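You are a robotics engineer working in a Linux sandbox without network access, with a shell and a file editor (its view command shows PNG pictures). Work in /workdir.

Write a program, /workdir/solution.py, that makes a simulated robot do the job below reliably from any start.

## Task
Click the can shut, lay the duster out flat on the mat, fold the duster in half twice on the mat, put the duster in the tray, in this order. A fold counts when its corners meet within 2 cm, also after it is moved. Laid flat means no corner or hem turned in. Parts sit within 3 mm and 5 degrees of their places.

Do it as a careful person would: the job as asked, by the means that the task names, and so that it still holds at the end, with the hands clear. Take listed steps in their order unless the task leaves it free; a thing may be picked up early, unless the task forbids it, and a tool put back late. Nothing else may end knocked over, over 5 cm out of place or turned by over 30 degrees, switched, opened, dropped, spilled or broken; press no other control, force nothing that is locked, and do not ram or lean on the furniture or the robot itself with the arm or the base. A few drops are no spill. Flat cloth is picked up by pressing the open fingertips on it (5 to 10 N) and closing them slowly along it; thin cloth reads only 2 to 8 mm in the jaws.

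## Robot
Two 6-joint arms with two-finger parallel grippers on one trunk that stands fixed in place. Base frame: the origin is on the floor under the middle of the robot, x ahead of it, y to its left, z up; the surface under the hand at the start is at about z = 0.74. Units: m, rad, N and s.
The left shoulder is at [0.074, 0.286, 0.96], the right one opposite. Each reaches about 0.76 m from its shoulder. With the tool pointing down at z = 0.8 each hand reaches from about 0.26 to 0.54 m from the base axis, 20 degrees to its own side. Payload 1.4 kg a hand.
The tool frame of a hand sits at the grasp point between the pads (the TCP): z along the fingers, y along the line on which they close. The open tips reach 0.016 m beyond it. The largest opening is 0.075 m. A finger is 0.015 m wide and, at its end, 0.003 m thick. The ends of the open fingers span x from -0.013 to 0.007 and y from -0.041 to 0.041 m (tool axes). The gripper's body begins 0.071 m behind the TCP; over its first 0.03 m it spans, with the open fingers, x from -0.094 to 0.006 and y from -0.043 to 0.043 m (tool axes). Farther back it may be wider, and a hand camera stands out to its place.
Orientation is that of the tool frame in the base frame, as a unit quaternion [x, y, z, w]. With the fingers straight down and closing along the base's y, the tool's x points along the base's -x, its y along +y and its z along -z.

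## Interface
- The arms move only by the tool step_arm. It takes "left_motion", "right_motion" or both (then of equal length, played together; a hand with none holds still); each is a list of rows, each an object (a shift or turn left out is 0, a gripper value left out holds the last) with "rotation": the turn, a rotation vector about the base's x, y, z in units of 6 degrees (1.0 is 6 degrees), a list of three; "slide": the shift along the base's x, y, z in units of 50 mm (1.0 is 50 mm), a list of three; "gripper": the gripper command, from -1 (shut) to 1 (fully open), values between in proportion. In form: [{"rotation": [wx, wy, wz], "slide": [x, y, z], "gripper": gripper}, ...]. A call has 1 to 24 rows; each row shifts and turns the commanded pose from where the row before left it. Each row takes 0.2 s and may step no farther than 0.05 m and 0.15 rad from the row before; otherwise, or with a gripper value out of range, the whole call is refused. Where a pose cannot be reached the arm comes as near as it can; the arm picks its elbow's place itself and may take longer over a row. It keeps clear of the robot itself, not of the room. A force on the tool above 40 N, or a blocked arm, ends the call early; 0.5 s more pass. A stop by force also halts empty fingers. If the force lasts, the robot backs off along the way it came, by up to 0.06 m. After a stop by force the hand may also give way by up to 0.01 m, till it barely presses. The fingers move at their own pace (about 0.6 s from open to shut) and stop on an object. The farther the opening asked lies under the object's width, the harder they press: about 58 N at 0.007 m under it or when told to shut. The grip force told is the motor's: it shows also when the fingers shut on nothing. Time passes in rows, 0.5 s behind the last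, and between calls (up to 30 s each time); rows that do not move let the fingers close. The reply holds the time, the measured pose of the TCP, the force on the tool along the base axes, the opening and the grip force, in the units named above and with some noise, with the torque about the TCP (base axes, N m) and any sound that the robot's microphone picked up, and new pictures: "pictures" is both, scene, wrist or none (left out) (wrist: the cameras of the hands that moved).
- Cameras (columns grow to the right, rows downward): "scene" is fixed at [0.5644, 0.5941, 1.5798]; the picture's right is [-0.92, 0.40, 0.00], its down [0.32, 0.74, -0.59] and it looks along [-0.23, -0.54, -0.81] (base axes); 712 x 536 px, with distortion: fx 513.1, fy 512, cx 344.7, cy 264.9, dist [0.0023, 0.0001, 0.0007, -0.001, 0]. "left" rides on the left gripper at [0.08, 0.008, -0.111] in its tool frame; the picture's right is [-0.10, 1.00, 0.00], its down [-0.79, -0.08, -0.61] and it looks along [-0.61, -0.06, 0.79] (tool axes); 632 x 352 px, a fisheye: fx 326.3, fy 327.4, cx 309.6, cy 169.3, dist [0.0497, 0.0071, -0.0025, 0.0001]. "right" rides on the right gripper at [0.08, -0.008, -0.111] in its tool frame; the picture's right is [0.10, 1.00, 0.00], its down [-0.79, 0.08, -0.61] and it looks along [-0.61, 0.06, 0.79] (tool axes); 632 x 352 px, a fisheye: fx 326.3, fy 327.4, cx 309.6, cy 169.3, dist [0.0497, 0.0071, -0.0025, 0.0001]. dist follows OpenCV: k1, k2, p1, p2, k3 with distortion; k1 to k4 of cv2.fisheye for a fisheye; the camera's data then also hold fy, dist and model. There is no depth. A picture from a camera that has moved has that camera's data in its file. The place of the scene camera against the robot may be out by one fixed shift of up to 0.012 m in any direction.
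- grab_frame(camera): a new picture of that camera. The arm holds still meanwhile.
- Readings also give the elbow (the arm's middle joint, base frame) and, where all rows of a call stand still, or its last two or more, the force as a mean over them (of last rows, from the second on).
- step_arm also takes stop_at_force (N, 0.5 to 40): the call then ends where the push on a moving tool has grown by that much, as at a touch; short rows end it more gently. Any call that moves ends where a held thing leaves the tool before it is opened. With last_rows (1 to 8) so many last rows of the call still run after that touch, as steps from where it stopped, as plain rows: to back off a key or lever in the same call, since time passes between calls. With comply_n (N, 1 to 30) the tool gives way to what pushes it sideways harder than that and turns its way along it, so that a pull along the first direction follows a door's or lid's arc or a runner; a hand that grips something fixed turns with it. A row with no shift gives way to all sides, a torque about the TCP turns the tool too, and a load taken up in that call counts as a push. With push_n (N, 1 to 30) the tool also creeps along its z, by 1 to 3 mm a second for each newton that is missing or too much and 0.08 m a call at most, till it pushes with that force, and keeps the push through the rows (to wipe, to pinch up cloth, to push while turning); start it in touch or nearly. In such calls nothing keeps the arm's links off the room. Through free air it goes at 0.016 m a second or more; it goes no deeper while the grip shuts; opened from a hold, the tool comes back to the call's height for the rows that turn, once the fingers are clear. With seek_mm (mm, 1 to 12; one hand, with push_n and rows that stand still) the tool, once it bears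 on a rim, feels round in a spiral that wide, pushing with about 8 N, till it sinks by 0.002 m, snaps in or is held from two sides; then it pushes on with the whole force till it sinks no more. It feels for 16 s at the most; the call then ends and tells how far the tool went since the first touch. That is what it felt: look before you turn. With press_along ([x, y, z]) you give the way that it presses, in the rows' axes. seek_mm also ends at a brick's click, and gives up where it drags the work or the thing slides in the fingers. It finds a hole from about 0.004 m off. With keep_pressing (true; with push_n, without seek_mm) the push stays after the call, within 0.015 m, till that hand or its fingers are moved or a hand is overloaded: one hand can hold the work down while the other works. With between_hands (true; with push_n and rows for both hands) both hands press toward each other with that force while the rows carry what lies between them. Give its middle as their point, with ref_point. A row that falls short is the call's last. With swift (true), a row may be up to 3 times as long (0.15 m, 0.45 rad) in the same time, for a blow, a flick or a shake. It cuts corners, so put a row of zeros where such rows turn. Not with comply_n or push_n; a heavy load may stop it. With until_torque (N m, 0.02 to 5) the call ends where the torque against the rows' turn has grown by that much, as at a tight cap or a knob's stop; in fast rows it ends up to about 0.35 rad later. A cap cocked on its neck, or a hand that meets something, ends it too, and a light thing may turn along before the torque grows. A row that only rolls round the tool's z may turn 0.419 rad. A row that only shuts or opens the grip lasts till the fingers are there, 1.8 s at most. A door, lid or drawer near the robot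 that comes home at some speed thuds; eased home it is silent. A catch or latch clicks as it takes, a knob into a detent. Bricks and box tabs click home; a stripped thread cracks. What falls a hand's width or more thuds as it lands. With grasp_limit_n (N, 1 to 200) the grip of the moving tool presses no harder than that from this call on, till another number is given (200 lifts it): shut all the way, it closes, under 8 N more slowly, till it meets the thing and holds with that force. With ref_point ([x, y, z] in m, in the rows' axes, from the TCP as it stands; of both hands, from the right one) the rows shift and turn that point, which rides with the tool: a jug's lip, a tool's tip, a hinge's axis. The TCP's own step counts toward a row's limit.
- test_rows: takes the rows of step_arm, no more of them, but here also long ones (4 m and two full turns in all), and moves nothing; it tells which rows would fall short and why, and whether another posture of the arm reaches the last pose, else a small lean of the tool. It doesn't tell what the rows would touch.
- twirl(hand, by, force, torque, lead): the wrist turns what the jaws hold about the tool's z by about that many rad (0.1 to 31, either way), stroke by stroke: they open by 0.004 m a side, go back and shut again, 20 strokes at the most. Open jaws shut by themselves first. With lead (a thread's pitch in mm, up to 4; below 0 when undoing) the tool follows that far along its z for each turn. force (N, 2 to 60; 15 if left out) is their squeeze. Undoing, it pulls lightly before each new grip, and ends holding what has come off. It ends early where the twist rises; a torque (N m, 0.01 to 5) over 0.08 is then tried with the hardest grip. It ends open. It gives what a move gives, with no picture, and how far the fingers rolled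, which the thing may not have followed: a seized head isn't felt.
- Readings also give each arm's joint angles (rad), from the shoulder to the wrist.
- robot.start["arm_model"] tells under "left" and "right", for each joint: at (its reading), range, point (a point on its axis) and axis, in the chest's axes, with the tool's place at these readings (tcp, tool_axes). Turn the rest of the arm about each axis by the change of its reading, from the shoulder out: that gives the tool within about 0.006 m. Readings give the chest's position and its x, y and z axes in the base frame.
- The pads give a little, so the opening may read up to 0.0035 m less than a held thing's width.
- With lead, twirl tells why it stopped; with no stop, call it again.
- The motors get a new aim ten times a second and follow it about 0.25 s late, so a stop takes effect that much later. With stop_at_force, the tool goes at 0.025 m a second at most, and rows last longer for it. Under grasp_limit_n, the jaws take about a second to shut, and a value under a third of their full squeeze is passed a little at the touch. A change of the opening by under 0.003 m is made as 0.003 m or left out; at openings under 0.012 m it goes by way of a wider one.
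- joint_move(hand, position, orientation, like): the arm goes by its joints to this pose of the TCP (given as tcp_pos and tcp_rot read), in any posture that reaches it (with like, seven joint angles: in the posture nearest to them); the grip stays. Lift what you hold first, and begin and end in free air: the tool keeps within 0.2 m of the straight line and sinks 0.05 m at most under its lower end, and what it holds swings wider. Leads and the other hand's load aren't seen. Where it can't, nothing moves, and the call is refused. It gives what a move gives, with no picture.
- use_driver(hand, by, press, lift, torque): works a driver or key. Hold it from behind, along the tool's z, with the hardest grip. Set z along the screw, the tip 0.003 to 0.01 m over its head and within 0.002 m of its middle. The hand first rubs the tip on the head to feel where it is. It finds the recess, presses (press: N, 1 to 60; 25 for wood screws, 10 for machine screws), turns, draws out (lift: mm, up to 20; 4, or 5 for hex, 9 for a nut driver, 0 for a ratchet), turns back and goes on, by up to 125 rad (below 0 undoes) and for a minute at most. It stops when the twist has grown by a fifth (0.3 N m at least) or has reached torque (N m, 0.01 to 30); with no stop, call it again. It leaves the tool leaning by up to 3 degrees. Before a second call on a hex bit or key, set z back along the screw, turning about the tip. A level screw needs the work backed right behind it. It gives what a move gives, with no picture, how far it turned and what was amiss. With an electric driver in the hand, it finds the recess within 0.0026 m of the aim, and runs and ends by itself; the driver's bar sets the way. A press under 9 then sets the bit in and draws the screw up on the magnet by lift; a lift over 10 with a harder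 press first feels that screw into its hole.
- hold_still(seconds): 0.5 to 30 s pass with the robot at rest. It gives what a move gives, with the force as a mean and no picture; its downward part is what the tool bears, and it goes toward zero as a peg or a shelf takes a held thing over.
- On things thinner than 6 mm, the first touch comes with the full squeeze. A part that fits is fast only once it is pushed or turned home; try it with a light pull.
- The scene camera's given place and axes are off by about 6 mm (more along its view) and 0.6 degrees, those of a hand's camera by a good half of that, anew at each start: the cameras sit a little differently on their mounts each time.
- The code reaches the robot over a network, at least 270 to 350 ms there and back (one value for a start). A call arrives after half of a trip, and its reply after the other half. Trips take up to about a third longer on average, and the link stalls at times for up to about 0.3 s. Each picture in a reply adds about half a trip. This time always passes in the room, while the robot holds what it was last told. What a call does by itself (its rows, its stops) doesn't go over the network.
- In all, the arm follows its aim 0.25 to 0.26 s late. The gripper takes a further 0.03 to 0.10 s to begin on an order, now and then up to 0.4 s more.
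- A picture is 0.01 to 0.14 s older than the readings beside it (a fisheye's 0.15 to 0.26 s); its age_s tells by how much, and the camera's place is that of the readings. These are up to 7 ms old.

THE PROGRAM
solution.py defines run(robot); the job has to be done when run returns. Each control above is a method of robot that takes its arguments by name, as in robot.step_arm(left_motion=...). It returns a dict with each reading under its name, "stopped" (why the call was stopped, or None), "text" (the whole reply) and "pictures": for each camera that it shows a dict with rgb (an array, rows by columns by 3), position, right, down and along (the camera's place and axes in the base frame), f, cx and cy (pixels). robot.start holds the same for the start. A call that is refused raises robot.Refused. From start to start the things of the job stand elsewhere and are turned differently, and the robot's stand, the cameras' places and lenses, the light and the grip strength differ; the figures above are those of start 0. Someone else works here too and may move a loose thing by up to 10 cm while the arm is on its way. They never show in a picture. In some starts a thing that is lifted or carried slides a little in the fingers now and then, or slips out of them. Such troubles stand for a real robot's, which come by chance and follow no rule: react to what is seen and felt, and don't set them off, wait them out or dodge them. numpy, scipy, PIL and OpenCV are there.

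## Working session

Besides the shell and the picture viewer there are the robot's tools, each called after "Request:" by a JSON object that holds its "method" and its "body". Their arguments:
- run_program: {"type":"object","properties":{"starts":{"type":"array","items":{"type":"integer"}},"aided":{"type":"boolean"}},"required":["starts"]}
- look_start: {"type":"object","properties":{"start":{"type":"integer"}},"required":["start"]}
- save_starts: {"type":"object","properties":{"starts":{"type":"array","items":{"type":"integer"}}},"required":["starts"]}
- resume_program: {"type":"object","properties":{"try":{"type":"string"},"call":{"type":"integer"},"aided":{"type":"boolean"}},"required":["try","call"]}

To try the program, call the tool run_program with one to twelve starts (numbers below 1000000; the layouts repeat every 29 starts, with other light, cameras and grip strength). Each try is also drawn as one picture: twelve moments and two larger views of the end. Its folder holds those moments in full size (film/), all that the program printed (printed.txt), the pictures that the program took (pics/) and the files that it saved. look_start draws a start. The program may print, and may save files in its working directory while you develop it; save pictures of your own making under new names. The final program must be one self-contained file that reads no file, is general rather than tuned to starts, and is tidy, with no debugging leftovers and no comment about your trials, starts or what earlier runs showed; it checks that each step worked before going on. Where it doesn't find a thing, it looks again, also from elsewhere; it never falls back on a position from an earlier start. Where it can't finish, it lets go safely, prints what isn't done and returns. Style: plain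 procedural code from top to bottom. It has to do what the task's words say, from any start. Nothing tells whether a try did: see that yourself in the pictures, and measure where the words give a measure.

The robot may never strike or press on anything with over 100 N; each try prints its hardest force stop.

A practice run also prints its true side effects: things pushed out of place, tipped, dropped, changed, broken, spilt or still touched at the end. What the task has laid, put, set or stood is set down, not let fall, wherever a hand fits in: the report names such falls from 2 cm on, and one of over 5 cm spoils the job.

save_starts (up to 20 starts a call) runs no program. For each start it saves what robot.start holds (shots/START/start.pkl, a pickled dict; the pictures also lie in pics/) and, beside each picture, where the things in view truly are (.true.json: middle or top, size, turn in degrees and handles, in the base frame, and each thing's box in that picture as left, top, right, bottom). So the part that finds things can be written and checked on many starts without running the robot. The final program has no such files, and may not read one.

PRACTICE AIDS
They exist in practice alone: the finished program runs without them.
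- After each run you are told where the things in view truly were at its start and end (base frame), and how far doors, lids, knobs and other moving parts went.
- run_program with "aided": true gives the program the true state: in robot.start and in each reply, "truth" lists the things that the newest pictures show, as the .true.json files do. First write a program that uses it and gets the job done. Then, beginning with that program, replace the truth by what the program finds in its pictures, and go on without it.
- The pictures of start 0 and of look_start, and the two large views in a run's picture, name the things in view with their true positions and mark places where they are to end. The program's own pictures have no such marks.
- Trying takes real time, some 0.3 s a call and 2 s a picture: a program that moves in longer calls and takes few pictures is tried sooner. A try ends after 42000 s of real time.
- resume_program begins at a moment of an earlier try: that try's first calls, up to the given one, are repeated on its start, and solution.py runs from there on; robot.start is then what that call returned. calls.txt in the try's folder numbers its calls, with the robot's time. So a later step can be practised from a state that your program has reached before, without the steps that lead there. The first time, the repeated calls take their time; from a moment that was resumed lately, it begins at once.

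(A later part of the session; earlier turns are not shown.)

```bash
cd /workdir/dev; cat cloth.py; cat fold.py
```

```text
# ---------------------------------------------------------------- holding the duster

PRESS = {"push_n": 7, "press_along": [0, 0, -1]}
AWKWARD = 3.5
SPAN = 0.25


def obstacles(hand):
    """Posts on the can, the tray and the other hand."""
    other = OTHER[hand]
    return np.vstack([ring(S["can"], 0.03, 0.045), tray_posts(*S["tray"]), hand_points(*pose(other), opening(other))])


def facing(hand, xy, yaw, lean=0):
    """The cheapest way to stand on a point with the fingers facing about along yaw: its cost and the hand's turn."""
    p, posts, best = above(xy, 0.0), obstacles(hand), (np.inf, None)
    for off in (0, 15, -15, 30, -30, 45, -45):
        if abs(off) / 30 < best[0]:
            R = posed(hand, p, yaw + off, lean)[1]
            cost = (abs(off) / 30 + 4 * (1 + R[2, 2]) + 30 * max(0, 0.2 - margin(hand, p, R))
                    + 300 * max(0, 0.015 - clearance(hand_points(p, R, 0.04), posts)))
            best = min(best, (cost, R), key=lambda choice: choice[0])
    return best


def hover(hand, xy, R, distance, width=0.04):
    """Look at a point from this far back along the fingers."""
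    back = above(xy, 0.0) - distance * R[:, 2] + 0.5 * max(0, distance - 0.06) * R[:, 0]
    travel({hand: reaching(hand, back, R)}, 0.1, {hand: width}, pictures="wrist")
    return hand_view(hand)


def pinch(hand, xy, R, width=0.04, level=0.008):
    """Press the open fingertips down, close them slowly and lift a little."""
    if not lower({hand: (above(xy, level), R)}, widths={hand: width}):
        return False
    grip([hand], [width] * 5, **PRESS)
    shut([hand], 6, **PRESS)
    z = height(hand) #dbg
    move({hand: (above(aim(hand)[0], 0.02), R)}, 0.012, rest=1)
    print(" pinch %s yaw %.0f lean %.0f z %.1f o %.1f" % (hand, heading(R[:, 1]) - 90, np.degrees(np.arcsin(-R[2, 0])), z * 1000, opening(hand) * 1000)) #dbg
    return holding([hand]) and opening(hand) > 0.0008


def take_corner(hand, corner, bite, level=0.003, width=0.04):
    """Pinch a corner this far in from its tip, after a close look at it; a miss is followed by a deeper bite."""
    for deeper in (0, 0.004, 0.008):
        cost, R = facing(hand, corner["tip"], corner["inward"])
        if cost > AWKWARD:
            return False
        near = [c for c in corners_in(hover(hand, corner["tip"], R, 0.07, width), corner["tip"], 0.1, level)
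                if length(c["tip"] - corner["tip"]) < 0.035 and abs(wrap(c["inward"] - corner["inward"])) < 45]
        if not near:
            return False
        corner = min(near, key=lambda c: length(c["tip"] - corner["tip"]))
        S["bite"][hand] = bite + deeper
        if pinch(hand, corner["point"] + S["bite"][hand] * direction(corner["inward"]), R, width, level + 0.005):
            return True
    return False


def take_tip(hand, middle, tip):
    """Creep up on a tip that stands out of the heap till the fingers catch its very end."""
    outward = unit(tip - middle)
    for distance in (0.14, 0.06):
        cost, R = facing(hand, tip + 0.01 * outward, heading(-outward), 20)
        if cost > AWKWARD:
            return False
        border, sure = duster_border(hover(hand, tip, R, distance), tip, 0.12, 0.012)
        near = border[sure & (np.linalg.norm(border - tip, axis=1) < 0.3 * distance)]
        if not len(near):
            return False
        tip = near[np.argmax(near @ outward)]
    ahead = unit(-R[:2, 0])
    if not lower({hand: (above(tip - 0.014 * ahead, 0.004), R)}):
        return False
    for k in range(9):
        if shut([hand]) and opening(hand) > 0.0008:
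            print(" crept", k, opening(hand)) #dbg
            return True
        grip([hand], [0.04])
        move({hand: (aim(hand)[0] + above(tip + (0.005 * k - 0.009) * ahead, 0.004) - pose(hand)[0], R)}, rest=1)
    return False


def sag(hand):
    """How far the hand hangs below its aim."""
    return max(-0.005, aim(hand)[0][2] - pose(hand)[0][2])


def sweep(start, face, span, stops, toe=35, **options):
    """Carry both hands side by side, level and turned toward each other, through stops: each a way ahead of the start and a height."""
    paths, last = {hand: [] for hand in HANDS}, {hand: aim(hand) for hand in HANDS}
    for ahead, level in stops:
        goals = {hand: reaching(hand, above(start + ahead * direction(face) + side * span / 2 * direction(face + 90),
                                            level + sag(hand)), tool(face - side * toe)) for hand, side in SIDE.items()}
        rows = max(len(line(hand, last[hand], goals[hand], 0.025)) for hand in HANDS)
        for hand in HANDS:
            paths[hand] += line(hand, last[hand], goals[hand], rows=rows)
        last = goals
    return play({hand: path + [None] * 2 for hand, path in paths.items()}, **options) and holding(HANDS)


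def carry(hand, start, way, yaw, stops, **options):
    """Take one hand through stops: each a way from the start and a height."""
    path, last = [], aim(hand)
    for ahead, level in stops:
        goal = reaching(hand, *posed(hand, above(start + ahead * way, level + sag(hand)), yaw))
        path, last = path + line(hand, last, goal, 0.018), goal
    return play({hand: path + [None] * 2}, **options)


def release(hands, width=0.016):
    grip(hands, [width] * 3)
    move({hand: reaching(hand, aim(hand)[0] - 0.06 * aim(hand)[1][:, 2], aim(hand)[1]) for hand in hands}, 0.015)


def pat(corners):
    """Press corners that curl up flat; each is given as its tip and the way inward."""
    spots = {hand: tip + 0.012 * direction(inward) for hand, (tip, inward) in corners.items()}
    turns = {hand: facing(hand, spots[hand], inward) for hand, (tip, inward) in corners.items()}
    hands = [hand for hand in corners if turns[hand][0] < AWKWARD]
    if hands:
        travel({hand: (above(spots[hand], 0.055), turns[hand][1]) for hand in hands}, 0.06, {hand: 0 for hand in hands})
        if settle({hand: above(spots[hand], 0.035) for hand in hands}, 0.004):
            for hand in hands:
                grip([hand], [0] * 12, push_n=10, press_along=[0, 0, -1])
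        shift(hands, 0.08 * UP, 0.02)


def set_down():
    """Lower what the hands still hold of the duster, let go of it and draw the hands back."""
    hands = [hand for hand in HANDS if holding([hand])]
    if hands:
        move({hand: reaching(hand, above(aim(hand)[0], 0.015 + sag(hand)), aim(hand)[1]) for hand in hands}, 0.025, rest=1)
        release(hands)
    park()


# ---------------------------------------------------------------- laying the duster flat

def near_edge():
    return max(S["mat"][0] - S["mat"][3] + 0.02, 0.245)


def between_hands():
    return (aim("left")[0] + aim("right")[0])[:2] / 2


def find_duster():
    """The duster's outline from the scene picture, or else from a hand's camera swept over the table."""
    centre = S["mat"][:2]
    border, sure = duster_border(look(), centre + [0.02, 0], 0.48)
    for hand, spot in (("right", (0.03, -0.22)), ("left", (0, 0)), ("right", (0, -0.4)), ("left", (0, 0.3))):
        if area_of(border) > 0.08 and sure.mean() > 0.8:
            break
        travel({hand: posed(hand, above(centre + spot, 0.32), 0, 10, 60)}, pictures="wrist")
        seen = duster_border(hand_view(hand), centre + spot, 0.3)
        border, sure = max((border, sure), seen, key=lambda found: area_of(found[0]))
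        park([hand])
    return border, sure


def take_two(border, sure, bite):
    """Take two neighbouring corners of a duster that lies mostly open."""
    tips, choices = corners_of(border, sure), []
    for a in tips:
        for b in tips:
            face = heading(b["tip"] - a["tip"]) - 90
            if (0.235 < length(b["tip"] - a["tip"]) < 0.325 and abs(wrap(face)) < 50
                    and abs(wrap(a["inward"] - face - 45)) < 30 and abs(wrap(b["inward"] - face + 45)) < 30):
                costs = facing("right", a["tip"], a["inward"])[0], facing("left", b["tip"], b["inward"])[0]
                if max(costs) < AWKWARD:
                    choices.append((sum(costs) + 100 * (a["blunt"] + b["blunt"]) + (a["angle"] + b["angle"]) / 30, a, b))
    if not choices:
        return False
    _, a, b = min(choices, key=lambda choice: choice[0])
    return take_corner("right", a, bite) and take_corner("left", b, bite)


def take_one(border, sure, attempt):
    """Take a corner that lies clear, or else a tip of the heap, or else its middle; gives the hand that holds it."""
    middle = border.mean(0)
    hand = min(HANDS, key=lambda hand: length(middle - shoulder(hand)[:2]) + 0.12 * SIDE[hand])
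    corners = [(facing(h, c["tip"], c["inward"])[0] + (h != hand) - 10 * min(c["hems"]), h, c)
               for c in corners_of(border, sure) if c["clean"] and area_of(border) > 0.33 for h in HANDS]
    for _, h, corner in sorted(corners, key=lambda choice: choice[0])[:2]:
        if take_corner(h, corner, 0.01):
            return h
        park()
    R = posed(hand, above(middle, 0.1), heading(middle - shoulder(hand)[:2]), 10)[1]
    seen = duster_border(hover(hand, middle, R, 0.2, OPEN), middle, 0.19, 0.015)[0]
    if area_of(seen) < 0.08:
        return None
    middle = (seen.min(0) + seen.max(0)) / 2
    for turn in np.roll([-135, 180, -90, 135], -attempt)[:3]:
        if take_tip(hand, middle, seen[np.argmax(seen @ direction(turn * -SIDE[hand]))]):
            return hand
    cost, R = facing(hand, middle, heading(middle - shoulder(hand)[:2]))
    travel({hand: (above(middle, 0.08), R)}, 0.1, {hand: 0.04})
    return hand if cost < AWKWARD and pinch(hand, middle, R, level=0.03) else None


def trail(hand, twist):
    """Let the duster hang from one hand, then draw it onto the mat so that its lowest corner trails flat; gives that corner."""
    side, other = SIDE[hand], OTHER[hand]
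    start = np.array([S["mat"][0] / 2 + 0.19, np.clip(S["mat"][1] - 0.13 * side, -0.05, 0.28)])
    way, yaw = direction(100 * side), -side * (70 + twist)
    move({hand: reaching(hand, above(aim(hand)[0], max(0.2, height(hand))), aim(hand)[1])}, 0.03)
    move({hand: posed(hand, above((start + aim(hand)[0][:2]) / 2, 0.42), yaw, 30, 70)}, 0.03)
    move({hand: posed(hand, above(start, 0.43), yaw, 30, 70)}, 0.03, rest=4)
    report("hang") #dbg
    for along, level in ((0.0, 0.39), (0.1, 0.32), (0.31, 0.13)):
        move({hand: posed(hand, above(start + along * way, level), yaw, 20, 70)}, 0.025)
    if not holding([hand]):
        return None
    spot, held = start + 0.01 * way, pose(hand)[0][:2]
    tips = corners_in(hover(other, spot, posed(other, above(spot, 0.1), 80 * side)[1], 0.17, OPEN), spot, 0.19)
    return max(tips, key=lambda c: length(c["tip"] - held), default=None)


def find_neighbour(hand):
    """With a corner in one hand, bring the next corner out onto the mat and take it with the other hand."""
    other, k = OTHER[hand], HANDS.index(hand)
    for twist, slack in ((0, 20), (30, 25), (-30, 30), (0, 30)):
        tail = trail(hand, twist)
        print(" tail", tail and (tail["tip"], round(tail["angle"]), tail["hems"], round(length(tail["tip"] - pose(hand)[0][:2]), 3))) #dbg
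        if tail is None:
            return False
        if abs(tail["angle"] - 90) < slack and tail["blunt"] < 0.008 and min(tail["hems"]) > 0.03 and tail["hems"][k] > 0.05:
            break
        park([other])
    else:
        return False
    spot = tail["tip"] + 0.06 * tail["ways"][k]
    cost, R = facing(other, spot, heading(pose(hand)[0][:2] - spot))
    if cost > AWKWARD:
        return False
    travel({other: (above(spot, 0.04), R)}, 0.06, {other: 0.04})
    if not any(pinch(other, spot + bite * tail["ways"][1 - k], R) for bite in (0.01, 0.016)):
        return False
    start = np.array([near_edge(), S["mat"][1]])
    sweep(start, 0, 0.26, [(0.06, 0.2)], 60)
    sweep(start, 0, 0.3, [(0.0, 0.27)], 60)
    report("hang2") #dbg
    if not sweep(start, 0, 0.3, [(0.0, 0.24), (0.1, 0.17), (0.27, 0.05)], 50):
        return False
    grip([other], [0.02, 0.04, 0.04])
    spot, held = start + [0.07, 0], pose(hand)[0][:2]
    tips = [c for c in corners_in(hover(other, spot, posed(other, above(spot, 0.1), 30 * SIDE[hand])[1], 0.16, OPEN), spot, 0.19)
            if c["clean"] and 0.2 < length(c["tip"] - held) < 0.31]
    print(" next", [(c["tip"], c["hems"], round(length(c["tip"] - held), 3)) for c in tips]); report("wedge") #dbg
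    return bool(tips) and take_corner(other, min(tips, key=lambda c: c["tip"][0]), 0.008)


def lay_out(span):
    """Let the duster hang from two corners, then draw it flat onto the mat toward the robot."""
    start = np.array([max(S["mat"][0] - HEM / 2, 0.25), S["mat"][1] + 0.005])
    sweep(between_hands(), 0, span - 0.03, [(0.03, 0.15)])
    sweep(start, 0, span - 0.01, [(0.14, 0.34)])
    sweep(start, 0, span, [(0.28, 0.33)])
    report("hang3") #dbg
    sweep(start, 0, span, [(0.32, 0.28), (0.24, 0.2), (0.13, 0.085)])
    sweep(start, 0, span, [(0.06, 0.03), (0.0, 0.01)])


def lies_flat(border, sure, least):
    four, sides = four_corners(border, sure)
    print("flat? %.3f" % area_of(border), sides, four and [(round(c["angle"]), round(c["blunt"] * 1000)) for c in four], "%.3f" % beyond_mat(border)); report(" truly") #dbg
    return (area_of(border) > least and sides.min() > 0.93 * HEM * np.sqrt(least) + 0.004 and beyond_mat(border) < 0.006
            and all(c["blunt"] < 0.008 and c["angle"] < 112 for c in four))


def lay_flat():
    """Work the duster open till it lies flat on the mat; gives its outline, or None."""
    passes = 0
    for attempt in range(10):
        border, sure = find_duster()
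        if not len(border):
            continue
        if lies_flat(border, sure, 0.94 - 0.015 * min(passes, 3)):
            return border, sure
        if area_of(border) > 0.6 and passes % 4 < 3 and take_two(border, sure, 0.004):
            passes += 1
            lay_out(SPAN)
        else:
            passes += passes % 4 == 3
            set_down()
            hand = take_one(*(find_duster() if area_of(border) > 0.6 else (border, sure)), attempt)
            if hand and find_neighbour(hand):
                lay_out(SPAN - 0.005)
        set_down()
    return None


# ---------------------------------------------------------------- folding

WIDE = 0.07
TILT = np.radians(6)


def lower_corner(view, hand, face):
    """The corner of the lower layer on this hand's side, or None."""
    side, held = SIDE[hand], on_plane(view, project(view, pose(hand)[0]))[0]
    tips = [c for c in corners_in(view, pose(hand)[0][:2], 0.11) if abs(wrap(c["inward"] - face + 45 * side)) < 30
            and 60 < c["angle"] < 125 and min(c["hems"]) > 0.02 and length(c["point"] - held) > 0.022]
    print(" lower", hand, [(c["tip"], round(c["angle"]), round(c["blunt"] * 1000)) for c in tips]) #dbg
    return min(tips, key=lambda c: c["tip"] @ direction(face - 45 * side))["tip"] if tips else None


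def fold_once(border, sure):
    """Hang the duster from two corners, lay its lower half on the mat and bring the held corners back onto the other two."""
    if not take_two(border, sure, 0.004):
        return False
    start, face = np.array([max(0.305, S["mat"][0] - S["mat"][3] + 0.035), S["mat"][1] + 0.008]), 0.0
    sweep(between_hands(), face, SPAN, [(0.06, 0.15), (0.08, 0.31)])
    sweep(start, face, SPAN, [(-0.03, 0.31)])
    pairs("hang") #dbg
    sweep(start, face, SPAN, [(-0.035, 0.26), (0.045, 0.19), (0.215, 0.09), (0.14, 0.075)])
    tips = {hand: None for hand in HANDS}
    for ahead in (0.08, 0.05, 0.02):
        if not sweep(start, face, SPAN, [(ahead, 0.04)], pictures="wrist"):
            return False
        seen = views()
        for hand in HANDS:
            tip = lower_corner(seen[hand], hand, face)
            tips[hand] = tips[hand] if tip is None else tip
        if all(tip is not None for tip in tips.values()):
            break
    else:
        return False
    pairs("back") #dbg
    face = heading(tips["left"] - tips["right"]) - 90
    inward = {hand: face - 45 * side for hand, side in SIDE.items()}
    spots = {hand: tips[hand] + (S["bite"][hand] + 0.002) * direction(inward[hand]) for hand in HANDS}
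    middle = (spots["left"] + spots["right"]) / 2
    sweep(middle, face, SPAN, [(0.012, 0.03)])
    settle({hand: above(middle + side * SPAN / 2 * direction(face + 90), 0.012) for hand, side in SIDE.items()}, 0.003, 2)
    pairs("down") #dbg
    settle({hand: above(spots[hand], 0.008) for hand in HANDS}, 0.003, 2)
    show("over"); pairs("over") #dbg
    release(HANDS)
    pairs("released") #dbg
    pat({hand: (tips[hand], inward[hand]) for hand in HANDS})
    return True


def find_strip():
    """The middles of the right and left ends of the duster, if it lies folded once on the mat."""
    border, sure = find_duster()
    four, sides = four_corners(border, sure)
    print("strip? %.3f" % area_of(border), sides, four and [(round(c["angle"]), round(c["blunt"] * 1000)) for c in four]); pairs(" truly") #dbg
    if not (0.44 < area_of(border) < 0.54 and sides[::2].min() > 0.265 and np.abs(sides[1::2] - HEM / 2).max() < 0.018 and beyond_mat(border) < 0.01):
        return None
    return (four[0]["tip"] + four[1]["tip"]) / 2, (four[2]["tip"] + four[3]["tip"]) / 2


def find_end(spot, inward, yaw):
    """Look at an end of the folded duster from above; gives its right and left corners, seen from outside, or None."""
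    view = hover("left", spot - 0.035 * direction(yaw), posed("left", above(spot, 0.1), yaw)[1], 0.13, OPEN)
    ends = []
    for side in (-1, 1):
        near = spot + side * HEM / 4 * direction(inward + 90)
        tips = [c["tip"] for c in corners_in(view, spot, 0.14, 0.004) if abs(wrap(c["inward"] - inward + 45 * side)) < 30
                and 55 < c["angle"] < 125 and max(c["hems"]) > 0.02 and length(c["tip"] - near) < 0.03]
        ends.append(min(tips, key=lambda tip: tip @ direction(inward - 45 * side), default=near))
    print(" end", ends) #dbg
    return ends


def scoop(hand, spot, inward, yaw):
    """With one finger on the mat before a hem and one on the cloth, push both layers up between the two."""
    way, drop = direction(inward), WIDE / 2 * TILT
    start = spot + (WIDE / 2 - 0.008) * way
    R = easiest(hand, above(start, 0), (rot(-TILT * np.r_[direction(inward + 90), 0]) @ tool(yaw, lean) for lean in range(0, 40, 3)))[1]
    travel({hand: (above(start - 0.004 * way, 0.05), R)}, 0.06, {hand: WIDE})
    if not lower({hand: (above(start, 0.008 + drop), R)}):
        return False
    grip([hand], [WIDE] * 5, **PRESS)
    for width in (2 / 3 * WIDE, WIDE / 3, 0):
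        behind = (start - pose(hand)[0][:2]) @ way
        move({hand: (aim(hand)[0] + np.r_[behind * way, -drop / 3], R)}, 0.004, {hand: width}, rest=2, **PRESS)
    shut([hand], 1)
    print(" scoop", (pose(hand)[0][:2] - spot) @ way, height(hand), opening(hand)) #dbg
    return holding([hand])


def fold_again(right, left):
    """Take the strip's right end by its middle, carry it over onto the left end and stroke its hem out."""
    hand, face = "left", heading(left - right)
    (d, c), (b, a) = find_end(left, face + 180, face - 90), find_end(right, face, face - 90)
    inward, onward = heading(a - b) - 90, heading(d - c) - 90
    if not scoop(hand, (a + b) / 2, inward, inward - 90):
        return False
    start = pose(hand)[0][:2]
    end = d + (start - a) @ unit(b - a) * unit(c - d)
    way, far, half = unit(end - start), length(end - start), length((c + d - a - b) / 2) / 2
    carry(hand, start, way, inward - 90, [(0.02, 0.05)], pictures="wrist")
    pairs("lifted") #dbg
    carry(hand, start, way, onward - 90, [(0.07, 0.08), (0.11, 0.085), (far - 0.1, 0.07)])
    short = 0.075
    for _ in range(4):
        shift([hand], above(end - short * way, 0.028) - pose(hand)[0], 0.012, rest=2, pictures="wrist")
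        border, sure = duster_border(hand_view(hand), end - half * way, 0.12, 0.008)
        crease = border[sure & (np.abs((border - end) @ direction(onward + 90)) < 0.05)]
        spare = ((end - crease) @ way).max() - half if len(crease) else 0.0
        short = (end - pose(hand)[0][:2]) @ way
        print(" spare %.1f short %.1f z %.1f" % (spare * 1000, short * 1000, height(hand) * 1000)); pairs("coming") #dbg
        if spare < 0.003 or short < 0.015:
            break
        short = max(0.01, short - 1.5 * spare)
    if not holding([hand]):
        return False
    grip([hand], [0.03] * 4)
    shift([hand], np.r_[0.04 * way, 0.01], 0.01)
    pairs("open") #dbg
    pat({hand: (d, onward - 135)})
    return True


def find_square():
    """The corner where the duster's four corners lie, if it lies folded twice on the mat."""
    border, sure = find_duster()
    four, sides = four_corners(border, sure)
    print("square? %.3f" % area_of(border), sides, four and [(round(c["angle"]), round(c["blunt"] * 1000)) for c in four]); pairs(" truly") #dbg
    return four if 0.21 < area_of(border) < 0.3 and np.abs(sides - HEM / 2).max() < 0.025 else None


def stow(four):
    """Scoop up the folded duster's near side, let it hang and draw it into the tray."""
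    hand, (middle, turn) = "left", S["tray"]
    spot, inward = (four[0]["tip"] + four[3]["tip"]) / 2, heading(four[3]["tip"] - four[0]["tip"]) - 90
    yaw = max((inward - 90, inward + 90), key=lambda yaw: margin(hand, above(spot + WIDE / 2 * direction(inward), 0), tool(yaw)))
    border, sure = duster_border(hover(hand, spot, posed(hand, above(spot, 0.1), inward)[1], 0.1, WIDE), spot, 0.1, 0.005)
    hem = (border - spot)[sure & (np.abs((border - spot) @ direction(inward + 90)) < 0.015)] @ direction(inward)
    print(" hem", hem.min()) #dbg
    spot = spot + np.clip(hem.min() if len(hem) else 0.0, -0.015, 0.015) * direction(inward)
    if not scoop(hand, spot, inward, yaw):
        return False
    carry(hand, pose(hand)[0][:2], direction(inward), yaw, [(0.02, 0.06)], pictures="wrist")
    pairs("stack") #dbg
    carry(hand, spot, direction(inward), yaw, [(0.08, 0.11), (0.08, 0.17)], pictures="wrist")
    pairs("lifted") #dbg
    way = wrap(turn, 90) + (180 if yaw > inward else 90)
    yaw = way - 90 if yaw > inward else way + 90 - 180
    return True
```

```bash
cd /workdir/dev; cat see.py things.py; cat tray.py can.py
```

```text
# ---------------------------------------------------------------- seeing the duster

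HEM = 0.297
STEP = 0.002


def covered(view):
    """The pixels that the robot itself fills."""
    log = view["log"]
    mask = tidy((np.ptp(log, axis=2) < 0.22) & (log.max(2) < 4.3), 5).astype(np.uint8)
    if view["name"] == "scene":
        return mask
    points = project(view, hand_points(*to_true(view["name"], view["pivot"], view["tool"]), view["opening"]))
    fingers = points[:30].reshape(5, 2, 3, 2)
    for part in (fingers[:, 0], fingers[:, 1], fingers[4]):
        cv2.fillConvexPoly(mask, cv2.convexHull(part.reshape(-1, 2).astype(np.int32)), 1)
    return cv2.dilate(mask, np.ones((9, 9), np.uint8))


def duster_borders(view, centre, half, level=0.003):
    """The outlines of the duster's visible parts, largest first: points anticlockwise in even steps, and which are not hidden."""
    cell = 0.0015 if half > 0.2 else 0.001
    grid, log, seen = overhead(view, centre, half, level, cell)
    hidden = ~seen | (overhead(dict(view, log=covered(view)), centre, half, level, cell)[1] > 0)
    hidden[[0, -1]] = hidden[:, [0, -1]] = True
    hidden = cv2.dilate(hidden.astype(np.uint8), np.ones((5, 5), np.uint8)) > 0
    borders = []
    for part in blobs(tidy(colour(log, "yellow") & seen), 0.0005 / cell ** 2):
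        columns, rows = max(cv2.findContours(part.astype(np.uint8), cv2.RETR_EXTERNAL, cv2.CHAIN_APPROX_NONE)[0], key=len)[:, 0].T
        points = sum(np.roll(grid[rows, columns], k, axis=0) for k in (-1, 0, 1)) / 3
        walked = np.r_[0, np.cumsum(np.linalg.norm(np.diff(points, axis=0), axis=1))]
        picks = np.searchsorted(walked, np.arange(0, walked[-1], STEP))
        if cv2.contourArea(points.astype(np.float32), True) < 0:
            picks = picks[::-1]
        borders.append((points[picks], ~hidden[rows, columns][picks]))
    return borders


def duster_border(view, centre, half, level=0.003):
    return (duster_borders(view, centre, half, level) or [(np.zeros((0, 2)), np.zeros(0, bool))])[0]


def hem_from(border, sure, start, way):
    """The straight stretch of outline that leaves a point: a point on it, its direction and its length."""
    found = border[start], unit(border[(start + 10 * way) % len(border)] - border[start]), 0.0
    for reach in (0.025, 0.04, 0.06, 0.08, 0.12, 0.16, 0.2, 0.25):
        picks = (start + way * np.arange(4, int(reach / STEP))) % len(border)
        middle = border[picks].mean(0)
        along, across = np.linalg.svd(border[picks] - middle, full_matrices=False)[2]
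        if not sure[picks].all() or np.abs((border[picks] - middle) @ across).max() > 0.002 + 0.025 * reach:
            break
        found = (middle, along * np.sign(along @ found[1]), reach) if reach < 0.1 else found[:2] + (reach,)
    return found


def corners_of(border, sure):
    """The outline's tips. Ways and hems are the directions and straight lengths to the right and left, seen from outside."""
    ahead, behind = np.roll(border, -10, axis=0) - border, np.roll(border, 10, axis=0) - border
    angles = np.degrees(np.arctan2(behind[:, 1], behind[:, 0]) - np.arctan2(ahead[:, 1], ahead[:, 0])) % 360
    sharpest = np.min([np.roll(angles, k) for k in range(-7, 8)], axis=0) if len(border) else angles
    corners = []
    for i in np.nonzero((angles == sharpest) & (angles < 140) & sure)[0]:
        (a, right, hem_a), (b, left, hem_b) = hem_from(border, sure, i, 1), hem_from(border, sure, i, -1)
        angle, tip = (heading(left) - heading(right)) % 360, border[i]
        if 60 < angle < 120 and min(hem_a, hem_b) > 0:
            tip = a + right * np.linalg.solve(np.c_[right, -left], b - a)[0]
        blunt = np.linalg.norm(border - tip, axis=1).min()
        corners.append({"tip": tip, "point": border[i], "angle": angle, "inward": heading(right) + angle / 2, "ways": (right, left),
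                        "hems": (hem_a, hem_b), "blunt": blunt, "clean": abs(angle - 90) < 15 and min(hem_a, hem_b) > 0.03 and blunt < 0.008})
    return corners


def corners_in(view, centre, half, level=0.003):
    return [corner for part in duster_borders(view, centre, half, level) for corner in corners_of(*part)]


def area_of(border):
    """An outline's area as a share of the whole duster's."""
    return cv2.contourArea(border.astype(np.float32)) / HEM ** 2 if len(border) else 0.0


def four_corners(border, sure, face=0.0):
    """The outline's tips toward near right, far right, far left and near left, and the sides that end at them."""
    tips = corners_of(border, sure)
    if len(tips) < 4:
        return None, np.zeros(4)
    four = [max(tips, key=lambda c: c["tip"] @ direction(face + a)) for a in (-135, -45, 45, 135)]
    return four, np.array([length(four[k]["tip"] - four[k - 1]["tip"]) for k in range(4)])


def beyond_mat(border):
    """How far an outline reaches over the mat's edge."""
    x, y, turn, a, b = S["mat"]
    return float((np.abs((border - [x, y]) @ rot([0, 0, turn])[:2, :2]) - [a, b]).max())


# ---------------------------------------------------------------- finding things

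CAN = {"colour": "yellow", "radius": 0.0255, "height": 0.038}
LID = {"colour": "greenish", "radius": 0.0285, "height": 0.012}
TRAY_SIDE, TRAY_HEIGHT = 0.225, 0.03


def ring_mean(image, inner, outer):
    steps = np.arange(-int(outer), int(outer) + 1)
    far = np.hypot(*np.meshgrid(steps, steps))
    kernel = ((far >= inner) & (far <= outer)).astype(np.float32)
    return cv2.filter2D(image.astype(np.float32), -1, kernel / kernel.sum())


def find_disc(view, disc, centre, reach, level=None):
    """The middle of a round top within reach of a point, and how much of its rim shows (0 to 1)."""
    cell = 0.002 if reach > 0.2 else 0.001 if reach > 0.03 else 0.0005
    level, place = level or disc["height"], camera_pose(view)[0]
    grid, log, seen = overhead(view, centre, reach + disc["radius"] + 0.02, level, cell)
    log = cv2.GaussianBlur(log, (0, 0), 0.8)
    toward, drop = (place[:2] - centre[:2]) / cell, disc["height"] / (place[2] - TABLE - level + disc["height"])
    gx, gy = (cv2.Sobel(log, -1, *order) / (8000 * cell) for order in ((0, 1), (1, 0)))
    radius, score = disc["radius"] / cell, np.zeros(seen.shape, np.float32)
    for angle in range(0, 180, 6):
        c, s = direction(angle)
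        edge = np.linalg.norm(c * gx + s * gy, axis=2) - np.linalg.norm(c * gy - s * gx, axis=2)
        edge = (np.clip(edge, 0, None) / (np.abs(edge) + 0.04) * seen).astype(np.float32)
        for spoke in (radius * direction(angle), -radius * direction(angle)):
            foot = reach < 0.03 and (toward - spoke) @ spoke > 0
            rims = [(spoke, 0.4), (spoke + drop * (toward - spoke), 0.6)] if foot else [(spoke, 1.0)]
            for (x, y), weight in rims:
                score += weight / 60 * cv2.warpAffine(edge, np.float32([[1, 0, -y], [0, 1, -x]]), edge.shape)
    paint = colour(log, disc["colour"]) & seen
    score *= (ring_mean(paint, 0, 0.85 * radius) > 0.45) & (np.linalg.norm(grid - centre[:2], axis=2) < reach)
    if disc is CAN:
        score *= 1 - ring_mean(paint, 1.15 * radius, 1.35 * radius)
    best = np.unravel_index(score.argmax(), score.shape)
    near = np.clip(score - 0.85 * score[best], 0, None) * (np.linalg.norm(grid - grid[best], axis=2) < 0.005) + 1e-12
    return np.tensordot(near, grid, 2) / near.sum(), float(score[best])


def find_tray(view):
    """The tray's middle and turn, or None if the view does not show all of it."""
    cell, centre = 0.002, S["mat"][:2] + [0, 0.25]
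    grid, foot, _ = overhead(view, centre, 0.36, 0.002, cell)
    _, rim, seen = overhead(view, centre, 0.36, TRAY_HEIGHT, cell)
    for part in blobs(tidy(colour(foot, "blue") & colour(rim, "blue") & seen), 0.01 / cell ** 2):
        middle, size, turn = cv2.minAreaRect(grid[part].astype(np.float32))
        if np.abs(np.array(size) - TRAY_SIDE).max() < 0.022:
            return np.array(middle), wrap(turn, 90)
    return None


def ring(centre, radius, top):
    return np.array([above(centre + radius * direction(a), top) for a in range(0, 360, 15)])


def clutter(view, centre, reach):
    """Posts on the coloured things that lie round a point."""
    grid, log, seen = overhead(view, centre, reach, 0.005, 0.003)
    mask = tidy((np.ptp(log, axis=2) > 0.45) & (log.max(2) > 4) & ~colour(log, "green") & seen, 2)
    return np.c_[grid[mask], np.where(colour(log, "yellow")[mask], TABLE + 0.06, TABLE + 0.03)][::2]


def hand_view(hand):
    return views()[hand] if hand in S["reply"].get("pictures", {}) else look(hand)


def search(disc, hand):
    """Find a disc in the scene picture, or else by sweeping the hand's camera over the table."""
    centre = S["mat"][:2] + [0, -0.2]
    xy, score = find_disc(look(), disc, centre, 0.4)
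    for spot in centre + [(-0.08, -0.05), (0.06, -0.05), (-0.08, -0.25), (0.0, 0.12)]:
        if score > 0.35:
            break
        travel({hand: posed(hand, above(spot, 0.24), 0)}, pictures="wrist")
        xy, score = find_disc(hand_view(hand), disc, spot, 0.22)
    return xy if score > 0.35 else None


def search_tray():
    """Find the tray in the scene picture, or else from high above with the left hand's camera."""
    tray = find_tray(look())
    for dx, dy in ((0.0, 0.3), (-0.06, 0.25), (0.06, 0.35)):
        if tray is None:
            travel({"left": posed("left", above(S["mat"][:2] + [dx + 0.03, dy], 0.36), 0, 10)}, pictures="wrist")
            tray = find_tray(hand_view("left"))
    return tray


def tray_posts(middle, turn):
    along = np.linspace(-1, 1, 21)[:, None]
    return np.array([above(xy, TRAY_HEIGHT) for a in turn + np.arange(0, 360, 90)
                     for xy in middle + TRAY_SIDE / 2 * (direction(a) + along * direction(a + 90))])


# ---------------------------------------------------------------- the tray

def wall_grip(tray, wall, along, flip, lean):
    """The hand's pose on one of the tray's walls."""
    middle, turn = tray
    xy = middle + (TRAY_SIDE / 2 - 0.003) * direction(turn + wall) + along * direction(turn + wall + 90)
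    return above(xy, 0.013), tool(turn + wall + flip, lean)


def slide_tray(tray, goal, posts):
    """Slide the tray by one wall; gives the hand's poses at the start and the end, or None."""
    hand = "left"
    goal = goal[0], tray[1] + wrap(goal[1] - tray[1], 90)

    def cost(choice):
        poses = [wall_grip(place, *choice) for place in (tray, goal)]
        return (abs(choice[1]) * 10 + abs(choice[3]) / 20 + 30 * max(0, 0.3 - min(margin(hand, *p) for p in poses))
                + sum(abs(wrap(heading(-R[:, 0]) - heading(p - shoulder(hand)))) / 180 for p, R in poses)
                + 150 * max(0, 0.03 - min(clearance(hand_points(*p, 0.045), posts) for p in poses)))

    choice = min(((wall, along, flip, lean) for wall in (0, 90, 180, 270) for along in (-0.06, 0, 0.06)
                  for flip in (-90, 90) for lean in (0, 10, 20)), key=cost)
    p, R = wall_grip(tray, *choice)
    travel({hand: (p + 0.035 * UP, R)}, widths={hand: 0.045})
    settle({hand: p + 0.03 * UP}, 0.004)
    if not (shift([hand], -0.028 * UP, 0.005, stop_at_force=8) and settle({hand: p}, 0.003)):
        return None
    grip([hand], [0], grasp_limit_n=25)
    if not 0.0015 < opening(hand) < 0.012:
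        return None
    before, off = pose(hand), aim(hand)[0] - pose(hand)[0]
    rows = int(max(length(goal[0] - tray[0]) / 0.015, abs(goal[1] - tray[1]) / 4)) + 1
    path = [wall_grip((tray[0] + t * (goal[0] - tray[0]), tray[1] + t * (goal[1] - tray[1])), *choice) for t in np.arange(1, rows + 1) / rows]
    play({hand: [(q + off * UP, Q) for q, Q in path] + [None] * 2})
    settle({hand: path[-1][0]}, 0.004, 1)
    return before, pose(hand)


def move_tray(goal, posts, tolerance):
    """Bring the tray to a place, looking after each slide. The place that it came from is kept."""
    slid = None
    for attempt in range(5):
        tray = search_tray()
        if tray is None:
            park()
            continue
        if slid and "tray_home" not in S:
            (p0, R0), (p1, R1) = slid
            back = R0 @ R1.T
            S["tray_home"] = p0[:2] + back[:2, :2] @ (tray[0] - p1[:2]), tray[1] + heading(back[:, 0])
        S["tray"], place = tray, goal(tray)
        if length(place[0] - tray[0]) < tolerance and abs(wrap(place[1] - tray[1], 90)) < 6:
            return True
        if attempt < 4:
            slid = slide_tray(tray, place, posts)
            grip(["left"], [0.045] * 2, grasp_limit_n=200)
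            shift(["left"], 0.06 * UP, 0.02)
            park()
    return False


def clear_mat():
    """Slide the tray off the mat, to its left."""
    x, y, turn, _, half = S["mat"]
    return move_tray(lambda tray: (np.array([np.clip(tray[0][0], x - 0.05, 0.5), y + half + 0.145]), np.degrees(turn)), np.zeros((0, 3)), 0.015)


# ---------------------------------------------------------------- the can

def stance(hand, places, width, posts, leans=(0, -5, 5, -10, 10, -15, 15, 20)):
    """The turn at each of these places, and one lean for all, that is easy to reach and clear of the posts."""
    def best_turn(p, lean):
        outward = heading(p - shoulder(hand))
        return min((abs(off) / 90 + 30 * max(0, 0.2 - margin(hand, p, tool(outward + off, lean)))
                    + 150 * max(0, 0.025 - clearance(hand_points(p, tool(outward + off, lean), width), posts)), outward + off)
                   for off in range(-90, 91, 15))

    options = {lean: [best_turn(p, lean) for p in places] for lean in leans}
    lean = min(leans, key=lambda lean: abs(lean) / 20 + sum(cost for cost, _ in options[lean]))
    return [tool(yaw, lean) for _, yaw in options[lean]], lean


def take_lid(hand, lid, level, can):
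    """Grip the lid, which lies at this height; gives the hand's lean, or None."""
    places, posts = [above(lid, level + 0.002), above(can, 0.032)], np.zeros((0, 3))
    for distance, reach in ((0.12, 0.13), (0.04, 0.025)):
        (R, _), lean = stance(hand, places, OPEN, posts)
        travel({hand: (places[0] - distance * R[:, 2], R)}, 0.1, {hand: OPEN}, pictures="wrist")
        view = hand_view(hand)
        lid, score = find_disc(view, LID, lid, reach, level + LID["height"])
        if score < 0.35:
            return None
        places[0] = above(lid, level + 0.002)
        if level == 0:
            posts = clutter(view, lid, 0.12)
    spot = places[0] + 0.004 * R[:, 0] * [1, 1, 0]
    if lower({hand: (spot, R)}):
        S["lid_level"] = height(hand) - level
        grip([hand], [0], grasp_limit_n=24)
    return lean if 0.05 < opening(hand) < 0.064 else None


def seat_lid(hand, can, lean):
    """Carry the lid to the can and feel it down over the rim; gives the can's place, or None."""
    aside, level, width = 0.075, 0.085, 6
    for _ in range(6):
        (R,), _ = stance(hand, [above(can, 0.032)], 0.06, np.zeros((0, 3)), [lean])
        side = R[:, 1] * np.sign(R[:, 1] @ (S["lid_from"][0] - above(can, 0.04)))
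        travel({hand: (above(can, 0.04) + aside * side - (level - 0.04) * R[:, 2] - 0.015 * R[:, 0], R)}, 0.085, pictures="wrist")
        view, tip = hand_view(hand), pose(hand)[0][:2]
        lid, rim = find_disc(view, LID, tip, 0.02, height(hand) + LID["height"] - S["lid_level"])
        if rim < 0.3 or opening(hand) < 0.05:
            return None
        seen, rim = find_disc(view, CAN, can, 0.13)
        print("can", seen, rim, lid - tip) #dbg
        ready = rim > 0.35 and length(seen - can) < 0.025 and aside > 0
        can, aside, level = (seen, 0.075, 0.085) if rim > 0.35 else (can, 0.0, 0.18)
        if ready:
            spot = tip + find_disc(view, CAN, can, 0.01)[0] - lid
            travel({hand: (above(spot, 0.056), R)}, 0.085)
            settle({hand: above(spot, 0.047)}, 0.0012, 4)
            grip([hand], [0] * 8, push_n=8, seek_mm=width, press_along=[0, 0, -1])
            show("seek", [hand]) #dbg
            if height(hand) - S["lid_level"] < 0.035 or width > 8:
                return can
            width += 2
    return None


def put_lid_down(hand):
    """Set a lid that is still in the hand back on the table, and open the hand."""
    if opening(hand) > 0.02 and opening(hand) < 0.07:
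        travel({hand: (S["lid_from"][0] + 0.02 * UP, S["lid_from"][1])}, 0.085)
        shift([hand], -0.025 * UP, 0.005, stop_at_force=5)
    grip([hand], [OPEN] * 2, grasp_limit_n=200)


def press_lid(hand, can):
    """Press on the lid with the fingertips; gives where it lies and the height of its top, or None."""
    R = aim(hand)[1]
    move({hand: (above(can, 0.04) - 0.045 * R[:, 2], R)}, 0.02, rest=2, pictures="wrist")
    lid, score = find_disc(hand_view(hand), LID, can, 0.025, 0.045)
    if score < 0.35:
        return None
    for off in (0.004, -0.006):
        if "snap" in S["heard"] or "click" in S["heard"]:
            break
        spot = lid + off * R[:2, 0]
        move({hand: (above(spot, 0.065), R)}, 0.02, {hand: 0.02}, rest=2)
        settle({hand: above(spot, 0.056)})
        grip([hand], [0.02] * 14, push_n=30, press_along=[0, 0, -1])
        S["lid_top"] = height(hand)
        show("press", [hand]) #dbg
        move({hand: (above(aim(hand)[0], 0.09), R)}, 0.012, rest=1)
        travel({hand: aim(hand)}, 0.05)
    return lid


def close_can():
    hand, lid, level = "right", None, 0.0
    for _ in range(6):
        if level == 0:
            park()
            can, lid = search(CAN, hand), search(LID, hand)
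            if can is None or lid is None:
                continue
        lean = take_lid(hand, lid, level, can)
        S["lid_from"], S["heard"], level = pose(hand), "", 0.0
        can = None if lean is None else seat_lid(hand, can, lean)
        if can is None:
            put_lid_down(hand)
            continue
        grip([hand], [OPEN] * 2, grasp_limit_n=200)
        lid = press_lid(hand, can)
        if "snap" in S["heard"] or "click" in S["heard"]:
            S["can"] = can
            return True
        if lid is not None:
            level = S["lid_top"] - LID["height"]
    return False
```

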